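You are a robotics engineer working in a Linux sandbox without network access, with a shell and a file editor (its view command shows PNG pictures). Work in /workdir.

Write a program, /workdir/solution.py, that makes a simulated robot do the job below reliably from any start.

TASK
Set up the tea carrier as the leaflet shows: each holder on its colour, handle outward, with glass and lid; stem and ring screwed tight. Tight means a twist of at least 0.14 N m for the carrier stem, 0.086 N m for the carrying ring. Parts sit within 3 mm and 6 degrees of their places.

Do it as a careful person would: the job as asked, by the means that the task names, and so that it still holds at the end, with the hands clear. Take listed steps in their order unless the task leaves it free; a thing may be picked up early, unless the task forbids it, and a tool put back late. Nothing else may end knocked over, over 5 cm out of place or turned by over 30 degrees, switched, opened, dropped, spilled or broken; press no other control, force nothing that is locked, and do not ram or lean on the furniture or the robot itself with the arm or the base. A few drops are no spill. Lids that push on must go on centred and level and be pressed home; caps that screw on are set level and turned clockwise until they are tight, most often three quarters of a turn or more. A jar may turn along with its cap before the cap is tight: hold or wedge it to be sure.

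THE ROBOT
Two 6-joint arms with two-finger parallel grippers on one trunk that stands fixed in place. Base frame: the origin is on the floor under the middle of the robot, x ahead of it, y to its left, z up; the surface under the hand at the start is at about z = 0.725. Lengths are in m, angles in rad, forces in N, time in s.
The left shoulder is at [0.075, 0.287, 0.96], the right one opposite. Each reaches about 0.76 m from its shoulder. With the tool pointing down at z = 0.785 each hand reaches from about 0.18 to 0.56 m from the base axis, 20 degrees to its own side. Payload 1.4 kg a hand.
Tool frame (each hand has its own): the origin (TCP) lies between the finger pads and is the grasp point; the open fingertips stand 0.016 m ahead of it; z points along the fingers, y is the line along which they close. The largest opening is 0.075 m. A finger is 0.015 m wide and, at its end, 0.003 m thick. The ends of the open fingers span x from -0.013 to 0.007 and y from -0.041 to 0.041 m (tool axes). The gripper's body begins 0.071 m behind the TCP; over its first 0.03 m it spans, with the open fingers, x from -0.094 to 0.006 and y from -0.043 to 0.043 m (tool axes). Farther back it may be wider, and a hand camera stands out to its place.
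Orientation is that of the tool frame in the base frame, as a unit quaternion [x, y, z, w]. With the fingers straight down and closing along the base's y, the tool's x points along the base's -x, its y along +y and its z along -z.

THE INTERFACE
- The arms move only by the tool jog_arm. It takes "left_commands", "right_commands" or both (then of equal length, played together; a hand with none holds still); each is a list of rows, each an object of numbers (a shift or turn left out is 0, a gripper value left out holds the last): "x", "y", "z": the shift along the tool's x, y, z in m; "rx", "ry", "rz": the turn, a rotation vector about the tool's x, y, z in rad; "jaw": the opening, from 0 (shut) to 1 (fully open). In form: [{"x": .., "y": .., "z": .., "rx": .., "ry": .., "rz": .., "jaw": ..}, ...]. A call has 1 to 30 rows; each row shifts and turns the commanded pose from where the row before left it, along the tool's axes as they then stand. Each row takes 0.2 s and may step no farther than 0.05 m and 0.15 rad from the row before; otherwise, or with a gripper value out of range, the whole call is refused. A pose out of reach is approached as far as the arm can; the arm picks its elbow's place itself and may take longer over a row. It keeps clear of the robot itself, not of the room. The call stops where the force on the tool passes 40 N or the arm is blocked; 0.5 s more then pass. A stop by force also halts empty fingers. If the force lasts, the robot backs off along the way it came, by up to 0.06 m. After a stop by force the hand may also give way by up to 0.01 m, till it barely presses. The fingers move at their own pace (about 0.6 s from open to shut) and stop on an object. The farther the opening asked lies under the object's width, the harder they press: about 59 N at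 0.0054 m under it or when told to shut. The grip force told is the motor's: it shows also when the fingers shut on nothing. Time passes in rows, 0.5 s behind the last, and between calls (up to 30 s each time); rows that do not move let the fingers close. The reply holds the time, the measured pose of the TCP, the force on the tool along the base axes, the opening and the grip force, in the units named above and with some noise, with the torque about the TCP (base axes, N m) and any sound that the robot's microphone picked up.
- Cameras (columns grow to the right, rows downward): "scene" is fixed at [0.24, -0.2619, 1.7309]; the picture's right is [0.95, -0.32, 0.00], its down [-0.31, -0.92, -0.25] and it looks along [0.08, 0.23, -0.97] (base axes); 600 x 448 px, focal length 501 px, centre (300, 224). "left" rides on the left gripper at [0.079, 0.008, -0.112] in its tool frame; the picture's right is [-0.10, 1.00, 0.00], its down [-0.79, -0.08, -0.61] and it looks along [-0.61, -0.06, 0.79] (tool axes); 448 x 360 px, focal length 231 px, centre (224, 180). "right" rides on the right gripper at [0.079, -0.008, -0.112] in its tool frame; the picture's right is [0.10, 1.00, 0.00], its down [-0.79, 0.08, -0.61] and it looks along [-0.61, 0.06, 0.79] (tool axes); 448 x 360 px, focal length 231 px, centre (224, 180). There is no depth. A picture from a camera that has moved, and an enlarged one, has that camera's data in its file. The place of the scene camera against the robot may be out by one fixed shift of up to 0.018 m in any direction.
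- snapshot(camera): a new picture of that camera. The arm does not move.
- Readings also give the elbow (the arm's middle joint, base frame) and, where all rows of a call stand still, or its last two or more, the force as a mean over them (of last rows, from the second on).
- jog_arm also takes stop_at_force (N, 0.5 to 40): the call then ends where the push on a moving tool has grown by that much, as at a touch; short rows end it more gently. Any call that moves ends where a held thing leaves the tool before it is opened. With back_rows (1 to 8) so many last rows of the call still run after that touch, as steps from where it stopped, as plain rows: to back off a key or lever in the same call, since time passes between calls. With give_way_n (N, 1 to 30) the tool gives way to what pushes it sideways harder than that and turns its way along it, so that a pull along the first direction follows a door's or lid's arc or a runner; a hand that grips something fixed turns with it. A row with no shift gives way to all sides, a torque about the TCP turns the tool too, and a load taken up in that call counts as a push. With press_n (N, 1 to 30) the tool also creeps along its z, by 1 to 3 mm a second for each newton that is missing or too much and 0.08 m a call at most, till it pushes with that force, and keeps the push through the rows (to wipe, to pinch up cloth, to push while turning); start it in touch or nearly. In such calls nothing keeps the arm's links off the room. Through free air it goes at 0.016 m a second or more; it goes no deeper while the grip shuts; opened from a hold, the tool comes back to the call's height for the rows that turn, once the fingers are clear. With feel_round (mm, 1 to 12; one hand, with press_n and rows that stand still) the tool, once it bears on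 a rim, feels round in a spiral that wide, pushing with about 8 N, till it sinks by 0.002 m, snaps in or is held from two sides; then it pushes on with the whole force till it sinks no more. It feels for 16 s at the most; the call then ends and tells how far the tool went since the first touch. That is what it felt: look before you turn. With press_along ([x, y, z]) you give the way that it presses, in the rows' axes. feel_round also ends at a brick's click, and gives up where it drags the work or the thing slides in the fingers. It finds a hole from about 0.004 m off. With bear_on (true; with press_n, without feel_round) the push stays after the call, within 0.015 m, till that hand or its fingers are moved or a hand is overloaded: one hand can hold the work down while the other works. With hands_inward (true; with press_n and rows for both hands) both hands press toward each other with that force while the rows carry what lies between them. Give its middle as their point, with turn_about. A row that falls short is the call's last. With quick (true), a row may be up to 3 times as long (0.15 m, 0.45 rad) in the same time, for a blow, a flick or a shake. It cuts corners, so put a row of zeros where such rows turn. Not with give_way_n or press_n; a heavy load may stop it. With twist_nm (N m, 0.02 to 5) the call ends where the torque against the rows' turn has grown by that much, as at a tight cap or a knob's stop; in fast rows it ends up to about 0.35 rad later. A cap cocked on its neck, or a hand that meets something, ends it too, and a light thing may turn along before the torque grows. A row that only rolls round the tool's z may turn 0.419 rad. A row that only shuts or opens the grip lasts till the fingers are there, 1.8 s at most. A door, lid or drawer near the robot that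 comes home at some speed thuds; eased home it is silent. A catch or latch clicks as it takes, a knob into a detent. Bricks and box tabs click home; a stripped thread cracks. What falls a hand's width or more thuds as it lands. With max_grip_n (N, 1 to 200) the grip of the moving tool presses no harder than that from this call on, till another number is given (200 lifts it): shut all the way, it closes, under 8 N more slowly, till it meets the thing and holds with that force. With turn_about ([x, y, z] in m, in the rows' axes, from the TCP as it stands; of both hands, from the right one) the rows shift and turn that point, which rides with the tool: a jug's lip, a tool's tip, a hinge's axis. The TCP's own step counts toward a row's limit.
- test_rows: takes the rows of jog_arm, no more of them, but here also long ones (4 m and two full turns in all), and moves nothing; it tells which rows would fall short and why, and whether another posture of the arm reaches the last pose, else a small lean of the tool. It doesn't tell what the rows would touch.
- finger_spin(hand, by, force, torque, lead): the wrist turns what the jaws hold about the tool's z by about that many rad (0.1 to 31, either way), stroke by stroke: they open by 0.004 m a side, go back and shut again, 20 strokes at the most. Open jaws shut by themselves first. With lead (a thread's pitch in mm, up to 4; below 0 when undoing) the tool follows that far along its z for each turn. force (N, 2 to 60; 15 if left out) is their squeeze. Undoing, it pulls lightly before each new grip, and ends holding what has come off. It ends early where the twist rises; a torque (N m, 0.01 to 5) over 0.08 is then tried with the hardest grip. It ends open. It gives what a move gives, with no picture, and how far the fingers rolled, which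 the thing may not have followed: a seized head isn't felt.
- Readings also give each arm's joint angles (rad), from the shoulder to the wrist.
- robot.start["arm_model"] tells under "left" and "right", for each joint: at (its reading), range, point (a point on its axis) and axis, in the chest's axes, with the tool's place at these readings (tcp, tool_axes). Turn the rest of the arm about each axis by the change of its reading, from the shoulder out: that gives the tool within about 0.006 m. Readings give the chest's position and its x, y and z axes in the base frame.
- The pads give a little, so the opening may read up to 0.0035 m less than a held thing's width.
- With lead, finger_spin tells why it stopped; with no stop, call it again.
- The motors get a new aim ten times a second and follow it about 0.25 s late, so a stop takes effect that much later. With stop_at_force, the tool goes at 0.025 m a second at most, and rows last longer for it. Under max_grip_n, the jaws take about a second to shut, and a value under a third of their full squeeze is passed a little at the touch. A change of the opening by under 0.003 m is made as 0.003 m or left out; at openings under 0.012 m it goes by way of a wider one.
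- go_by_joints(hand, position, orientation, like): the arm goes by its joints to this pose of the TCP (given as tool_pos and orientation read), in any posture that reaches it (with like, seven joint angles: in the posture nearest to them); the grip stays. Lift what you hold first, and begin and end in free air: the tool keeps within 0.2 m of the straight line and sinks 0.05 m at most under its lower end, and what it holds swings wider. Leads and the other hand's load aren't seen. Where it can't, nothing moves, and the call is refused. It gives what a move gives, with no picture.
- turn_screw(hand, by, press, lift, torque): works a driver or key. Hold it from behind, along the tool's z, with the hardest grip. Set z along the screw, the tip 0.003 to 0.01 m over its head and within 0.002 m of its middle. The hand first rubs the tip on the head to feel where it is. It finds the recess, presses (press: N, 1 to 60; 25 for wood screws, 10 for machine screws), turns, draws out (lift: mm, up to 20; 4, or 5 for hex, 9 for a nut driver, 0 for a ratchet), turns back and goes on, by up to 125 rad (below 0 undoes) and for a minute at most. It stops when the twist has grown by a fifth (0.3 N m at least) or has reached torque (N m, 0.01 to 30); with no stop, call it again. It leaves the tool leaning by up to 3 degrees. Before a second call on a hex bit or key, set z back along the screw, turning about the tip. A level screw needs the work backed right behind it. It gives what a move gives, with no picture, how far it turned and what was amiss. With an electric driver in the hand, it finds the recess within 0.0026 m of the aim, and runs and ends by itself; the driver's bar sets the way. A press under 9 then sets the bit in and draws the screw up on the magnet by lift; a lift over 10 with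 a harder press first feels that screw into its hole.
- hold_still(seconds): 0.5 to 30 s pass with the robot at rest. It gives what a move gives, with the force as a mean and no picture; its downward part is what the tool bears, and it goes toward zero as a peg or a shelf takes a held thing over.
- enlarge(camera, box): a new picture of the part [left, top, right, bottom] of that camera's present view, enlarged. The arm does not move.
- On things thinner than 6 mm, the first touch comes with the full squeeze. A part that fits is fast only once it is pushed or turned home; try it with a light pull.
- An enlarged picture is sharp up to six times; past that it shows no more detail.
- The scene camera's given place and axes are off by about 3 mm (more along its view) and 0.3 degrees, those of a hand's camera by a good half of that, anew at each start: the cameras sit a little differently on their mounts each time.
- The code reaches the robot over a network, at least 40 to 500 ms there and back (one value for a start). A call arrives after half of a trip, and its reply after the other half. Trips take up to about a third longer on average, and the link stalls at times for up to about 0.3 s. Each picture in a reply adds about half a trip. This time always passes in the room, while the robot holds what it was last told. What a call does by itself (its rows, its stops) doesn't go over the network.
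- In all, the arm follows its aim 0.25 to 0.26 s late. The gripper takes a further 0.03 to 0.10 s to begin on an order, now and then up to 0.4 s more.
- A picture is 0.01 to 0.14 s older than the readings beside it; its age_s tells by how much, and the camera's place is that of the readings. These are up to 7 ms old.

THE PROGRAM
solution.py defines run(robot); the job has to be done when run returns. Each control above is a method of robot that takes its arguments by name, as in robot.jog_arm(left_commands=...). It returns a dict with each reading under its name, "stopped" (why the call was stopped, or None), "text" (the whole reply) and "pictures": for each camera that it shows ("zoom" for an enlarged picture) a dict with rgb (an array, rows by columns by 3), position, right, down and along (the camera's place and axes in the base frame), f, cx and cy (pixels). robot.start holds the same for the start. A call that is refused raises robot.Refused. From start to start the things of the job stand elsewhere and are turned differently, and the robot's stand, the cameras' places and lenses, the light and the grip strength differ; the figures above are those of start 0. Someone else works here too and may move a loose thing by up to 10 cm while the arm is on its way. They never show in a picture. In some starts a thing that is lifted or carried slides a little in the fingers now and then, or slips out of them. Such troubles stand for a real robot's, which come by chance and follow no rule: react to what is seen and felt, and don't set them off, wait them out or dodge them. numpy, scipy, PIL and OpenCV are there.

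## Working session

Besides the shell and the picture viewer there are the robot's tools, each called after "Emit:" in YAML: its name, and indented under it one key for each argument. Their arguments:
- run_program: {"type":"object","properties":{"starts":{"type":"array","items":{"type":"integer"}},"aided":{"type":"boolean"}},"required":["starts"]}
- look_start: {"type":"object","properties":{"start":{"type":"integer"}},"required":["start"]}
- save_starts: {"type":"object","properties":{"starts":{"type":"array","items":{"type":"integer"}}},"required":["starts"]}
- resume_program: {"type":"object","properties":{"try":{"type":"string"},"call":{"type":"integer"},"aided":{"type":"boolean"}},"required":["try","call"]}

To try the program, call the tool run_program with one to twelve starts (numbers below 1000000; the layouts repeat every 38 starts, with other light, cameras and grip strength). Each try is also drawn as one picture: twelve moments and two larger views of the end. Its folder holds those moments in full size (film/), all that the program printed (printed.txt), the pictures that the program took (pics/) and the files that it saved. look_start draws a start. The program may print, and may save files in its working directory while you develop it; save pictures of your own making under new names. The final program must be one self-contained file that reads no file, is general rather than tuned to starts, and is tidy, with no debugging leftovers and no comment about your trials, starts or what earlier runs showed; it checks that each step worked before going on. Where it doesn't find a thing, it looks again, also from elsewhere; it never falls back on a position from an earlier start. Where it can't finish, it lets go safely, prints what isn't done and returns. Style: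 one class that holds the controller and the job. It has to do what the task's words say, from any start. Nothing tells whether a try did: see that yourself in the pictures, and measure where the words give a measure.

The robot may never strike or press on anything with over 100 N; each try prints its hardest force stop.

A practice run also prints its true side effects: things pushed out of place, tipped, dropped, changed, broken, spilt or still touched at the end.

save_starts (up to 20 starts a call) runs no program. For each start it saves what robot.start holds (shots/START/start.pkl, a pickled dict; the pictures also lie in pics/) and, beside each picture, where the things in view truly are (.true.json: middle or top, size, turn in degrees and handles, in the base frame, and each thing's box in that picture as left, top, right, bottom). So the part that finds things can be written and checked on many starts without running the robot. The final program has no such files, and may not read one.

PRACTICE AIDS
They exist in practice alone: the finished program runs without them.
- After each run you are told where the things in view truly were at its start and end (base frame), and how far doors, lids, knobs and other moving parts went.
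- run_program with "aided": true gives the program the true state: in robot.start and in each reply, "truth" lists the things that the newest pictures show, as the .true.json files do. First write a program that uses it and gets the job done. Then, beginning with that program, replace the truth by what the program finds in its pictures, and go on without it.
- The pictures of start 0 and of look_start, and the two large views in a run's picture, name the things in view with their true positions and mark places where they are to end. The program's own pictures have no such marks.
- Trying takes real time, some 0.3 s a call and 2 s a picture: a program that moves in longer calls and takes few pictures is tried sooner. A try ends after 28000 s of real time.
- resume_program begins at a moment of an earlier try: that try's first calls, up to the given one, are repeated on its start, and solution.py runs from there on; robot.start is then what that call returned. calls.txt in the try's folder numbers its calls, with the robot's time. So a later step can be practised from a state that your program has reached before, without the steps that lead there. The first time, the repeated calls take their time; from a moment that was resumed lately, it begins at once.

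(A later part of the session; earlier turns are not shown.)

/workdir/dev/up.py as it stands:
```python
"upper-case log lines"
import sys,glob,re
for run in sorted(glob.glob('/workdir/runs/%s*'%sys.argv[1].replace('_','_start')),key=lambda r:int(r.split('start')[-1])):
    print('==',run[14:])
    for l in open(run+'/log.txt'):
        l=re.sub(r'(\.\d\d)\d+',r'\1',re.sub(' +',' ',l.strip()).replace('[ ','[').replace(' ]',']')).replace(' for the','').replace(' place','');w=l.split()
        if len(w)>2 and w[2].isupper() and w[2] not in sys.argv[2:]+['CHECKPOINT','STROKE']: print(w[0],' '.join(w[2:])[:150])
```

Emit:
run_program:
  starts: [102,140,133,79,116,128,62,58,59,87]

```text
start 102: the program ran to its end; ended at 2434 s after 1226 calls; force stops 0; side effects: none; picture: runs/034_start102/film.png
truly, at the start (base frame, m): tea carrier middle [0.449, -0.037, 0.734], turned -91.0 degrees; red glass holder middle [0.457, 0.128, 0.743], turned 35.0 degrees; small tea glass middle [0.337, -0.227, 0.764], turned 105.0 degrees; tea lid middle [0.63, 0.125, 0.738], turned -90.0 degrees; yellow glass holder middle [0.347, 0.222, 0.743], turned 43.0 degrees; small tea glass middle [0.424, -0.218, 0.764], turned -119.0 degrees; tea lid middle [0.615, 0.041, 0.738], turned -79.0 degrees; green glass holder middle [0.366, 0.129, 0.743], turned 47.0 degrees; small tea glass middle [0.55, -0.224, 0.764], turned -32.0 degrees; tea lid middle [0.772, -0.325, 0.738], turned -120.0 degrees; blue glass holder middle [0.545, 0.13, 0.743], turned 53.0 degrees; small tea glass middle [0.344, -0.305, 0.764], turned 17.0 degrees; tea lid middle [0.622, -0.118, 0.738], turned -103.0 degrees; white glass holder middle [0.441, 0.223, 0.743], turned -78.0 degrees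; small tea glass middle [0.464, -0.316, 0.764], turned -85.0 degrees; tea lid middle [0.632, -0.232, 0.738], turned -97.0 degrees
truly, at the end (base frame, m): tea carrier middle [0.449, -0.038, 0.734], turned -91.0 degrees; red glass holder middle [0.374, -0.036, 0.747], turned 178.0 degrees; small tea glass middle [0.431, 0.026, 0.772], turned 122.0 degrees; tea lid middle [0.501, -0.078, 0.819], turned -105.0 degrees; yellow glass holder middle [0.424, -0.108, 0.747], turned -109.0 degrees; small tea glass middle [0.382, -0.035, 0.772], turned -60.0 degrees; tea lid middle [0.427, -0.1, 0.819], turned -108.0 degrees; green glass holder middle [0.507, -0.082, 0.747], turned -38.0 degrees; small tea glass middle [0.503, 0.0, 0.772], turned -36.0 degrees; tea lid middle [0.431, 0.025, 0.819], turned -54.0 degrees; blue glass holder middle [0.51, 0.005, 0.747], turned 35.0 degrees; small tea glass middle [0.5, -0.077, 0.772], turned 68.0 degrees; tea lid middle [0.383, -0.035, 0.819], turned -103.0 degrees; white glass holder middle [0.428, 0.033, 0.747], turned 107.0 degrees; small tea glass middle [0.427, -0.101, 0.772], turned -53.0 degrees; tea lid middle [0.501, 0.0, 0.819], turned -70.0 degrees
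Mishap: the left arm was stopped: stopped in row 4 (left hand): the held thing left the tool; the commanded pose is now the measured one
Mishap: the lid for the red place is not where it was
The stem is tight at 0.46 N m
Mishap: the ring is not where it was
The ring is tight at 0.28 N m
Not done: nothing

start 140: the program ran to its end; ended at 2586 s after 1280 calls; force stops 0; side effects: none; picture: runs/034_start140/film.png
truly, at the start (base frame, m): tea carrier middle [0.448, -0.037, 0.734], turned -91.0 degrees; red glass holder middle [0.457, 0.128, 0.743], turned 35.0 degrees; small tea glass middle [0.337, -0.227, 0.764], turned 105.0 degrees; tea lid middle [0.63, 0.125, 0.738], turned -90.0 degrees; yellow glass holder middle [0.347, 0.222, 0.743], turned 43.0 degrees; small tea glass middle [0.424, -0.218, 0.764], turned -119.0 degrees; tea lid middle [0.615, 0.041, 0.738], turned -79.0 degrees; green glass holder middle [0.366, 0.129, 0.743], turned 47.0 degrees; small tea glass middle [0.55, -0.225, 0.764], turned -32.0 degrees; tea lid middle [0.772, -0.325, 0.738], turned -120.0 degrees; blue glass holder middle [0.545, 0.13, 0.743], turned 53.0 degrees; small tea glass middle [0.343, -0.305, 0.764], turned 17.0 degrees; tea lid middle [0.622, -0.118, 0.738], turned -103.0 degrees; white glass holder middle [0.441, 0.223, 0.743], turned -78.0 degrees; small tea glass middle [0.464, -0.316, 0.764], turned -85.0 degrees; tea lid middle [0.632, -0.232, 0.738], turned -97.0 degrees
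truly, at the end (base frame, m): tea carrier middle [0.449, -0.038, 0.734], turned -92.0 degrees; red glass holder middle [0.374, -0.036, 0.747], turned 178.0 degrees; small tea glass middle [0.43, 0.026, 0.772], turned 125.0 degrees; tea lid middle [0.503, 0.001, 0.819], turned -118.0 degrees; yellow glass holder middle [0.423, -0.109, 0.747], turned -109.0 degrees; small tea glass middle [0.382, -0.036, 0.772], turned -89.0 degrees; tea lid middle [0.502, -0.079, 0.819], turned -76.0 degrees; green glass holder middle [0.508, -0.083, 0.747], turned -37.0 degrees; small tea glass middle [0.503, 0.001, 0.772], turned -24.0 degrees; tea lid middle [0.429, 0.026, 0.819], turned -31.0 degrees; blue glass holder middle [0.51, 0.005, 0.747], turned 40.0 degrees; small tea glass middle [0.426, -0.101, 0.772], turned 86.0 degrees; tea lid middle [0.384, -0.036, 0.819], turned -83.0 degrees; white glass holder middle [0.427, 0.033, 0.747], turned 107.0 degrees; small tea glass middle [0.501, -0.079, 0.772], turned -61.0 degrees; tea lid middle [0.427, -0.1, 0.819], turned -76.0 degrees
Mishap: the ring is not where it was
The stem is tight at 0.40 N m
Mishap: the ring is not where it was
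Mishap: the ring is not where it was
Mishap: the ring is not where it was
The ring is tight at 0.39 N m
Not done: nothing

start 133: the program ran to its end; ended at 2334 s after 1215 calls; force stops 0; side effects: none; picture: runs/034_start133/film.png
truly, at the start (base frame, m): tea carrier middle [0.469, -0.002, 0.734], turned -96.0 degrees; red glass holder middle [0.437, 0.178, 0.743], turned 98.0 degrees; small tea glass middle [0.346, -0.195, 0.764], turned -8.0 degrees; tea lid middle [0.791, 0.257, 0.738], turned 100.0 degrees; yellow glass holder middle [0.351, 0.269, 0.743], turned 8.0 degrees; small tea glass middle [0.429, -0.193, 0.764], turned -90.0 degrees; tea lid middle [0.654, 0.116, 0.738], turned -56.0 degrees; green glass holder middle [0.347, 0.157, 0.743], turned -2.0 degrees; small tea glass middle [0.526, -0.163, 0.764], turned -78.0 degrees; tea lid middle [0.672, 0.027, 0.738], turned -105.0 degrees; blue glass holder middle [0.547, 0.174, 0.743], turned -3.0 degrees; small tea glass middle [0.362, -0.304, 0.764], turned -36.0 degrees; tea lid middle [0.644, -0.077, 0.738], turned -92.0 degrees; white glass holder middle [0.45, 0.286, 0.743], turned -146.0 degrees; small tea glass middle [0.467, -0.289, 0.764], turned -125.0 degrees; tea lid middle [0.669, -0.276, 0.738], turned -87.0 degrees
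truly, at the end (base frame, m): tea carrier middle [0.469, -0.003, 0.734], turned -96.0 degrees; red glass holder middle [0.396, 0.005, 0.747], turned 174.0 degrees; small tea glass middle [0.456, 0.061, 0.772], turned 12.0 degrees; tea lid middle [0.526, 0.029, 0.819], turned 51.0 degrees; yellow glass holder middle [0.439, -0.071, 0.747], turned -114.0 degrees; small tea glass middle [0.443, -0.063, 0.772], turned -80.0 degrees; tea lid middle [0.403, 0.004, 0.819], turned -62.0 degrees; green glass holder middle [0.525, -0.053, 0.747], turned -43.0 degrees; tea lid middle [0.519, -0.048, 0.819], turned -114.0 degrees; blue glass holder middle [0.535, 0.033, 0.747], turned 30.0 degrees; small tea glass middle [0.527, 0.029, 0.772], turned 23.0 degrees; tea lid middle [0.442, -0.063, 0.819], turned -76.0 degrees; white glass holder middle [0.455, 0.069, 0.747], turned 101.0 degrees; small tea glass middle [0.519, -0.047, 0.772], turned -97.0 degrees; tea lid middle [0.456, 0.06, 0.819], turned -55.0 degrees; carrier sugar bowl middle [0.469, -0.003, 0.873], turned -125.0 degrees
The stem is tight at 0.45 N m
The ring is tight at 0.24 N m
Not done: nothing

start 79: the program ran to its end; ended at 2225 s after 1128 calls; force stops 0; side effects: none; picture: runs/034_start79/film.png
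truly, at the start (base frame, m): tea carrier middle [0.434, -0.037, 0.734], turned -92.0 degrees; red glass holder middle [0.439, 0.125, 0.743], turned 25.0 degrees; small tea glass middle [0.336, -0.187, 0.764], turned -90.0 degrees; tea lid middle [0.653, 0.114, 0.738], turned 75.0 degrees; yellow glass holder middle [0.331, 0.224, 0.743], turned 146.0 degrees; small tea glass middle [0.434, -0.244, 0.764], turned -101.0 degrees; tea lid middle [0.63, 0.04, 0.738], turned -90.0 degrees; green glass holder middle [0.313, 0.126, 0.743], turned -83.0 degrees; small tea glass middle [0.57, -0.232, 0.764], turned 39.0 degrees; tea lid middle [0.613, -0.044, 0.738], turned -4.0 degrees; blue glass holder middle [0.55, 0.133, 0.743], turned 55.0 degrees; small tea glass middle [0.335, -0.353, 0.764], turned -46.0 degrees; tea lid middle [0.617, -0.145, 0.738], turned -98.0 degrees; white glass holder middle [0.454, 0.22, 0.743], turned 59.0 degrees; small tea glass middle [0.458, -0.352, 0.764], turned 101.0 degrees; tea lid middle [0.639, -0.336, 0.738], turned 56.0 degrees
truly, at the end (base frame, m): tea carrier middle [0.434, -0.037, 0.734], turned -92.0 degrees; red glass holder middle [0.359, -0.035, 0.747], turned 178.0 degrees; small tea glass middle [0.486, -0.078, 0.772], turned -89.0 degrees; tea lid middle [0.412, -0.101, 0.819], turned 44.0 degrees; yellow glass holder middle [0.408, -0.108, 0.747], turned -110.0 degrees; tea lid middle [0.489, -0.001, 0.819], turned -105.0 degrees; green glass holder middle [0.492, -0.084, 0.747], turned -38.0 degrees; small tea glass middle [0.368, -0.036, 0.772], turned 57.0 degrees; tea lid middle [0.486, -0.078, 0.819], turned -20.0 degrees; blue glass holder middle [0.495, 0.005, 0.747], turned 35.0 degrees; small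 tea glass middle [0.416, 0.026, 0.772], turned 10.0 degrees; tea lid middle [0.368, -0.036, 0.819], turned -67.0 degrees; white glass holder middle [0.413, 0.034, 0.747], turned 106.0 degrees; small tea glass middle [0.488, 0.0, 0.772], turned 148.0 degrees; tea lid middle [0.417, 0.026, 0.819], turned 83.0 degrees; carrier sugar bowl middle [0.434, -0.037, 0.873], turned -128.0 degrees
The stem is tight at 0.42 N m
The ring is tight at 0.26 N m
Not done: nothing

start 116: the program ran to its end; ended at 2404 s after 1277 calls; force stops 0; side effects: none; picture: runs/034_start116/film.png
truly, at the start (base frame, m): tea carrier middle [0.4, -0.145, 0.734], turned -90.0 degrees; red glass holder middle [0.435, 0.021, 0.743], turned 39.0 degrees; small tea glass middle [0.318, -0.366, 0.764], turned -179.0 degrees; tea lid middle [0.616, 0.013, 0.738], turned -172.0 degrees; yellow glass holder middle [0.308, 0.125, 0.743], turned 167.0 degrees; small tea glass middle [0.39, -0.327, 0.764], turned -6.0 degrees; tea lid middle [0.562, -0.066, 0.738], turned -87.0 degrees; green glass holder middle [0.326, 0.02, 0.743], turned 46.0 degrees; small tea glass middle [0.543, -0.295, 0.764], turned -71.0 degrees; tea lid middle [0.588, -0.14, 0.738], turned -85.0 degrees; blue glass holder middle [0.538, 0.028, 0.743], turned 89.0 degrees; small tea glass middle [0.296, -0.436, 0.764], turned -85.0 degrees; tea lid middle [0.558, -0.215, 0.738], turned 91.0 degrees; white glass holder middle [0.466, 0.122, 0.743], turned 152.0 degrees; small tea glass middle [0.719, -0.413, 0.764], turned 11.0 degrees; tea lid middle [0.597, -0.376, 0.738], turned -90.0 degrees
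truly, at the end (base frame, m): tea carrier middle [0.4, -0.146, 0.734], turned -90.0 degrees; red glass holder middle [0.325, -0.146, 0.747], turned 180.0 degrees; small tea glass middle [0.38, -0.209, 0.772], turned -154.0 degrees; tea lid middle [0.453, -0.108, 0.819], turned 166.0 degrees; yellow glass holder middle [0.377, -0.217, 0.747], turned -109.0 degrees; small tea glass middle [0.454, -0.186, 0.772], turned 34.0 degrees; tea lid middle [0.38, -0.209, 0.819], turned -65.0 degrees; green glass holder middle [0.46, -0.191, 0.747], turned -36.0 degrees; small tea glass middle [0.334, -0.146, 0.772], turned -40.0 degrees; tea lid middle [0.335, -0.147, 0.819], turned -105.0 degrees; blue glass holder middle [0.46, -0.102, 0.747], turned 36.0 degrees; small tea glass middle [0.381, -0.084, 0.772], turned 12.0 degrees; tea lid middle [0.453, -0.185, 0.819], turned 95.0 degrees; white glass holder middle [0.378, -0.075, 0.747], turned 107.0 degrees; small tea glass middle [0.453, -0.107, 0.772], turned -2.0 degrees; tea lid middle [0.381, -0.085, 0.819], turned -42.0 degrees
Mishap: the holder for the white place is not where it was
The stem is tight at 0.43 N m
Mishap: the tray is not where it was
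The ring is tight at 0.30 N m
Not done: nothing

start 128: the program ran to its end; ended at 2187 s after 1071 calls; force stops 0; side effects: none; picture: runs/034_start128/film.png
truly, at the start (base frame, m): tea carrier middle [0.374, -0.109, 0.734], turned -94.0 degrees; red glass holder middle [0.407, 0.078, 0.743], turned 35.0 degrees; small tea glass middle [0.31, -0.274, 0.764], turned -75.0 degrees; tea lid middle [0.595, 0.076, 0.738], turned -86.0 degrees; yellow glass holder middle [0.314, 0.17, 0.743], turned 8.0 degrees; small tea glass middle [0.41, -0.355, 0.764], turned -116.0 degrees; tea lid middle [0.592, -0.006, 0.738], turned -88.0 degrees; green glass holder middle [0.305, 0.063, 0.743], turned -36.0 degrees; small tea glass middle [0.494, -0.267, 0.764], turned -99.0 degrees; tea lid middle [0.569, -0.111, 0.738], turned -89.0 degrees; blue glass holder middle [0.496, 0.066, 0.743], turned 57.0 degrees; small tea glass middle [0.298, -0.363, 0.764], turned 163.0 degrees; tea lid middle [0.563, -0.191, 0.738], turned -89.0 degrees; white glass holder middle [0.404, 0.17, 0.743], turned 59.0 degrees; small tea glass middle [0.686, -0.387, 0.764], turned -59.0 degrees; tea lid middle [0.595, -0.279, 0.738], turned -90.0 degrees
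truly, at the end (base frame, m): tea carrier middle [0.373, -0.109, 0.734], turned -94.0 degrees; red glass holder middle [0.298, -0.105, 0.747], turned 177.0 degrees; small tea glass middle [0.429, -0.074, 0.772], turned -59.0 degrees; tea lid middle [0.349, -0.171, 0.819], turned -128.0 degrees; yellow glass holder middle [0.346, -0.179, 0.747], turned -111.0 degrees; small tea glass middle [0.307, -0.105, 0.772], turned -11.0 degrees; tea lid middle [0.429, -0.074, 0.819], turned -97.0 degrees; green glass holder middle [0.431, -0.156, 0.747], turned -40.0 degrees; small tea glass middle [0.424, -0.151, 0.772], turned -32.0 degrees; tea lid middle [0.308, -0.105, 0.819], turned -95.0 degrees; blue glass holder middle [0.437, -0.069, 0.747], turned 32.0 degrees; small tea glass middle [0.357, -0.044, 0.772], turned -143.0 degrees; tea lid middle [0.424, -0.151, 0.819], turned -79.0 degrees; white glass holder middle [0.355, -0.037, 0.747], turned 104.0 degrees; small tea glass middle [0.349, -0.171, 0.772], turned -20.0 degrees; tea lid middle [0.358, -0.044, 0.819], turned -47.0 degrees
The stem is tight at 0.41 N m
The ring is tight at 0.23 N m
Not done: nothing

start 62: the program ran to its end; ended at 2242 s after 1032 calls; force stops 0; side effects: none; picture: runs/034_start62/film.png
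truly, at the start (base frame, m): tea carrier middle [0.426, -0.15, 0.734], turned -81.0 degrees; red glass holder middle [0.457, 0.028, 0.743], turned 35.0 degrees; small tea glass middle [0.333, -0.323, 0.764], turned -89.0 degrees; tea lid middle [0.658, 0.028, 0.738], turned -98.0 degrees; yellow glass holder middle [0.366, 0.119, 0.743], turned 41.0 degrees; small tea glass middle [0.429, -0.328, 0.764], turned -90.0 degrees; tea lid middle [0.658, -0.074, 0.738], turned -98.0 degrees; green glass holder middle [0.358, 0.024, 0.743], turned 33.0 degrees; small tea glass middle [0.54, -0.31, 0.764], turned -90.0 degrees; tea lid middle [0.602, -0.181, 0.738], turned 2.0 degrees; blue glass holder middle [0.545, 0.03, 0.743], turned 53.0 degrees; small tea glass middle [0.332, -0.452, 0.764], turned 77.0 degrees; tea lid middle [0.621, -0.274, 0.738], turned -133.0 degrees; white glass holder middle [0.793, 0.123, 0.743], turned -12.0 degrees; small tea glass middle [0.423, -0.405, 0.764], turned -38.0 degrees; tea lid middle [0.699, -0.456, 0.738], turned -136.0 degrees
truly, at the end (base frame, m): tea carrier middle [0.426, -0.15, 0.734], turned -81.0 degrees; red glass holder middle [0.353, -0.162, 0.747], turned -171.0 degrees; small tea glass middle [0.396, -0.091, 0.772], turned -62.0 degrees; tea lid middle [0.397, -0.093, 0.819], turned -130.0 degrees; yellow glass holder middle [0.415, -0.223, 0.747], turned -100.0 degrees; tea lid middle [0.474, -0.102, 0.819], turned -103.0 degrees; green glass holder middle [0.493, -0.183, 0.747], turned -26.0 degrees; small tea glass middle [0.416, -0.215, 0.772], turned -79.0 degrees; tea lid middle [0.36, -0.16, 0.819], turned 1.0 degrees; blue glass holder middle [0.48, -0.097, 0.747], turned 44.0 degrees; small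 tea glass middle [0.473, -0.103, 0.772], turned 159.0 degrees; tea lid middle [0.417, -0.214, 0.819], turned -121.0 degrees; white glass holder middle [0.392, -0.083, 0.747], turned 117.0 degrees; small tea glass middle [0.484, -0.18, 0.772], turned 18.0 degrees; tea lid middle [0.485, -0.181, 0.819], turned -132.0 degrees; carrier sugar bowl middle [0.427, -0.15, 0.873], turned -27.0 degrees
The stem is tight at 0.29 N m
The ring is tight at 0.30 N m
Not done: nothing

start 58: the program ran to its end; ended at 2082 s after 1070 calls; force stops 0; side effects: none; picture: runs/034_start58/film.png
truly, at the start (base frame, m): tea carrier middle [0.439, -0.053, 0.734], turned -86.0 degrees; red glass holder middle [0.457, 0.128, 0.743], turned 35.0 degrees; small tea glass middle [0.388, -0.207, 0.764], turned -92.0 degrees; tea lid middle [0.651, 0.131, 0.738], turned -81.0 degrees; yellow glass holder middle [0.34, 0.266, 0.743], turned -54.0 degrees; small tea glass middle [0.779, -0.29, 0.764], turned 93.0 degrees; tea lid middle [0.639, 0.041, 0.738], turned -90.0 degrees; green glass holder middle [0.361, 0.131, 0.743], turned 54.0 degrees; small tea glass middle [0.473, -0.249, 0.764], turned -96.0 degrees; tea lid middle [0.638, -0.036, 0.738], turned 85.0 degrees; blue glass holder middle [0.548, 0.121, 0.743], turned 51.0 degrees; small tea glass middle [0.359, -0.341, 0.764], turned -158.0 degrees; tea lid middle [0.65, -0.123, 0.738], turned -112.0 degrees; white glass holder middle [0.454, 0.22, 0.743], turned 59.0 degrees; small tea glass middle [0.468, -0.343, 0.764], turned -174.0 degrees; tea lid middle [0.653, -0.215, 0.738], turned -97.0 degrees
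truly, at the end (base frame, m): tea carrier middle [0.44, -0.053, 0.734], turned -87.0 degrees; red glass holder middle [0.366, -0.058, 0.747], turned -176.0 degrees; small tea glass middle [0.423, -0.117, 0.772], turned -79.0 degrees; tea lid middle [0.416, 0.008, 0.819], turned -100.0 degrees; yellow glass holder middle [0.421, -0.125, 0.747], turned -104.0 degrees; small tea glass middle [0.415, 0.008, 0.772], turned 167.0 degrees; tea lid middle [0.491, -0.012, 0.819], turned -101.0 degrees; green glass holder middle [0.503, -0.092, 0.747], turned -32.0 degrees; small tea glass middle [0.374, -0.057, 0.772], turned -69.0 degrees; tea lid middle [0.496, -0.088, 0.819], turned 62.0 degrees; blue glass holder middle [0.498, -0.006, 0.747], turned 40.0 degrees; tea lid middle [0.424, -0.116, 0.819], turned -107.0 degrees; white glass holder middle [0.412, 0.016, 0.747], turned 112.0 degrees; small tea glass middle [0.496, -0.088, 0.772], turned -145.0 degrees; tea lid middle [0.374, -0.058, 0.819], turned -44.0 degrees; carrier sugar bowl middle [0.439, -0.053, 0.873], turned -139.0 degrees
Mishap: the holder for the yellow place is not where it was
The stem is tight at 0.30 N m
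The ring is tight at 0.23 N m
Not done: nothing

start 59: the program ran to its end; ended at 2401 s after 1270 calls; force stops 0; side effects: none; picture: runs/034_start59/film.png
truly, at the start (base frame, m): tea carrier middle [0.459, -0.09, 0.734], turned -90.0 degrees; red glass holder middle [0.457, 0.078, 0.743], turned 35.0 degrees; small tea glass middle [0.358, -0.248, 0.764], turned 177.0 degrees; tea lid middle [0.654, 0.085, 0.738], turned 28.0 degrees; yellow glass holder middle [0.366, 0.169, 0.743], turned 41.0 degrees; small tea glass middle [0.456, -0.243, 0.764], turned -19.0 degrees; tea lid middle [0.659, -0.006, 0.738], turned -73.0 degrees; green glass holder middle [0.366, 0.079, 0.743], turned 47.0 degrees; small tea glass middle [0.555, -0.242, 0.764], turned -76.0 degrees; tea lid middle [0.642, -0.099, 0.738], turned -171.0 degrees; blue glass holder middle [0.549, 0.079, 0.743], turned 59.0 degrees; small tea glass middle [0.352, -0.393, 0.764], turned -121.0 degrees; tea lid middle [0.65, -0.186, 0.738], turned -97.0 degrees; white glass holder middle [0.454, 0.17, 0.743], turned 59.0 degrees; small tea glass middle [0.442, -0.331, 0.764], turned 142.0 degrees; tea lid middle [0.64, -0.268, 0.738], turned -159.0 degrees
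truly, at the end (base frame, m): tea carrier middle [0.459, -0.094, 0.734], turned -88.0 degrees; red glass holder middle [0.384, -0.096, 0.747], turned -178.0 degrees; small tea glass middle [0.437, -0.033, 0.772], turned -152.0 degrees; tea lid middle [0.437, -0.032, 0.819], turned 8.0 degrees; yellow glass holder middle [0.438, -0.166, 0.747], turned -106.0 degrees; small tea glass middle [0.441, -0.158, 0.772], turned -2.0 degrees; tea lid middle [0.511, -0.054, 0.819], turned -75.0 degrees; green glass holder middle [0.521, -0.136, 0.747], turned -35.0 degrees; small tea glass middle [0.511, -0.054, 0.772], turned -46.0 degrees; tea lid middle [0.515, -0.131, 0.819], turned 165.0 degrees; blue glass holder middle [0.518, -0.049, 0.747], turned 38.0 degrees; small tea glass middle [0.514, -0.131, 0.772], turned -80.0 degrees; tea lid middle [0.394, -0.096, 0.819], turned -75.0 degrees; white glass holder middle [0.434, -0.024, 0.747], turned 110.0 degrees; tea lid middle [0.442, -0.157, 0.819], turned -135.0 degrees; carrier sugar bowl middle [0.46, -0.094, 0.873], turned -17.0 degrees
The stem is tight at 0.29 N m
Mishap: the left arm was stopped: stopped in row 8 (left hand): the held thing left the tool; the commanded pose is now the measured one
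Mishap: the bowl is not where it was
Mishap: the left arm was stopped: stopped in row 6 (left hand): the held thing left the tool; the commanded pose is now the measured one
The ring is tight at 0.23 N m
Not done: nothing

start 87: the program ran to its end; ended at 2102 s after 1139 calls; force stops 0; side effects: none; picture: runs/034_start87/film.png
truly, at the start (base frame, m): tea carrier middle [0.436, 0.001, 0.734], turned -92.0 degrees; red glass holder middle [0.457, 0.178, 0.743], turned 35.0 degrees; small tea glass middle [0.653, -0.161, 0.764], turned -11.0 degrees; tea lid middle [0.637, 0.163, 0.738], turned -91.0 degrees; yellow glass holder middle [0.353, 0.308, 0.743], turned 121.0 degrees; small tea glass middle [0.398, -0.171, 0.764], turned -79.0 degrees; tea lid middle [0.609, 0.086, 0.738], turned -103.0 degrees; green glass holder middle [0.356, 0.17, 0.743], turned 48.0 degrees; small tea glass middle [0.532, -0.17, 0.764], turned -175.0 degrees; tea lid middle [0.634, -0.001, 0.738], turned -67.0 degrees; blue glass holder middle [0.545, 0.18, 0.743], turned 53.0 degrees; small tea glass middle [0.355, -0.266, 0.764], turned 169.0 degrees; tea lid middle [0.598, -0.082, 0.738], turned -91.0 degrees; white glass holder middle [0.454, 0.27, 0.743], turned 59.0 degrees; small tea glass middle [0.448, -0.256, 0.764], turned -101.0 degrees; tea lid middle [0.752, -0.267, 0.738], turned 146.0 degrees
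truly, at the end (base frame, m): tea carrier middle [0.436, 0.0, 0.734], turned -92.0 degrees; red glass holder middle [0.362, 0.003, 0.747], turned 178.0 degrees; small tea glass middle [0.491, 0.038, 0.772], turned 52.0 degrees; tea lid middle [0.489, -0.04, 0.819], turned -119.0 degrees; yellow glass holder middle [0.41, -0.07, 0.747], turned -110.0 degrees; small tea glass middle [0.488, -0.04, 0.772], turned -58.0 degrees; tea lid middle [0.491, 0.037, 0.819], turned -108.0 degrees; green glass holder middle [0.495, -0.045, 0.747], turned -36.0 degrees; small tea glass middle [0.371, 0.003, 0.772], turned -148.0 degrees; tea lid middle [0.414, -0.061, 0.819], turned -88.0 degrees; blue glass holder middle [0.499, 0.042, 0.747], turned 34.0 degrees; small tea glass middle [0.419, 0.064, 0.772], turned -156.0 degrees; tea lid middle [0.37, 0.003, 0.819], turned -85.0 degrees; white glass holder middle [0.416, 0.072, 0.747], turned 106.0 degrees; small tea glass middle [0.413, -0.062, 0.772], turned -109.0 degrees; tea lid middle [0.418, 0.064, 0.819], turned 161.0 degrees
The stem is tight at 0.28 N m
Mishap: the tray is not where it was
The ring is tight at 0.29 N m
Not done: nothing
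```

```bash
cd /workdir && ls && ls runs | tail -15 && wc -l src/*.py && python dev/up.py 034_140 JUDGED FALLEN ROUTE | tail -60
```

```text
__pycache__
clean.py
dev
pics
runs
shots
solution.py
src
start0
tea.py
032_start90
033_start19
033_start26
033_start64
033_start95
034_start102
034_start116
034_start128
034_start133
034_start140
034_start58
034_start59
034_start62
034_start79
034_start87
   138 src/a_geometry.py
   127 src/b_shapes.py
   226 src/c_pictures.py
   132 src/d_room.py
   254 src/e_filter.py
   203 src/f_moving.py
   162 src/g_survey.py
   402 src/h_handling.py
   151 src/i_job.py
     3 src/z_end.py
  1798 total
== 034_start140
90 PLAN holder green right 2.86 seat 20.00
114 PLAN holder blue left 2.89 seat 20.00
141 PLAN holder white left 2.93 seat 0.0
164 PLAN holder red left 3.11 seat 0.0
190 PLAN holder yellow left 3.49 seat 20.00
224 PLAN glass red right 0.00 seat 0.0
247 PLAN glass yellow right 0.04 seat 0.0
272 PLAN glass white right 0.19 seat 15.00
298 PLAN glass green right 0.20 seat 15.00
323 PLAN glass blue right 0.74 seat 25.00
358 PLAN lid blue left 1.93 seat 29.99
364 MISHAP the ring is not where it was
382 SOUGHT ring True 0.66 [599. -15.6 738.5] [84.6 68.5 54.9]
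382 PLAN lid yellow right 2.08 seat 29.99
405 PLAN lid blue left 2.29 seat 35.02
436 PLAN lid red right 2.31 seat 35.00
462 PLAN lid green left 2.41 seat 35.00
488 PLAN lid green right 2.58 seat 19.85
516 PLAN lid white right 27.34 drag 50.0
536 SOUGHT lid white True 0.82 [715.2 -311.8 725.] [0. 0. 0.]
536 PLAN lid white right 5.38 seat 54.99
562 PLAN lid white left 2.39 seat 4.80
594 PLAN stem right 0.63 seat 27.5
598 PLAN stem right 0.79 seat 24.96
618 SEATED [0.1 -0.2 -0.2] [0. 0.1 -0.]
748 READINGS [0.44, 0.43, 0.41, 0.42]
760 PLAN bowl left 0.59 seat 25.00
795 PLAN cover left 4.14 seat 29.99
839 PLAN ring left 10.34 relay 40.00
845 MISHAP the ring is not where it was
866 SOUGHT ring True 0.66 [602.1 -16. 738.5] [84.6 68.5 54.9]
866 PLAN ring left 17.75 relay 40.00
872 PLAN ring right 17.68 drag 45.00
876 MISHAP the ring is not where it was
899 SOUGHT ring True 0.68 [602.7 -15.6 738.5] [84.6 68.5 54.9]
899 PLAN ring left 18.89 relay 40.00
904 MISHAP the ring is not where it was
926 SOUGHT ring True 0.65 [601.2 -14.9 738.5] [84.6 68.5 54.9]
926 PLAN ring left 18.85 relay 40.00
932 PLAN ring right 18.14 drag 35.00
938 PLAN ring left 18.15 drag 45.00
959 SOUGHT ring True 0.62 [597.3 32.6 738.5] [78.5 78.5 62.9]
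959 PLAN ring left 7.54 relay 40.00
976 PLAN ring left 0.97 seat 15.06
996 SEATED [-0.8 -0.3 3.] [2.1 1. -0.3]
1257 READINGS [0.27, 0.24, 0.22, 0.17]
1268 READINGS [0.5, 0.44, 0.34, 0.34]
```

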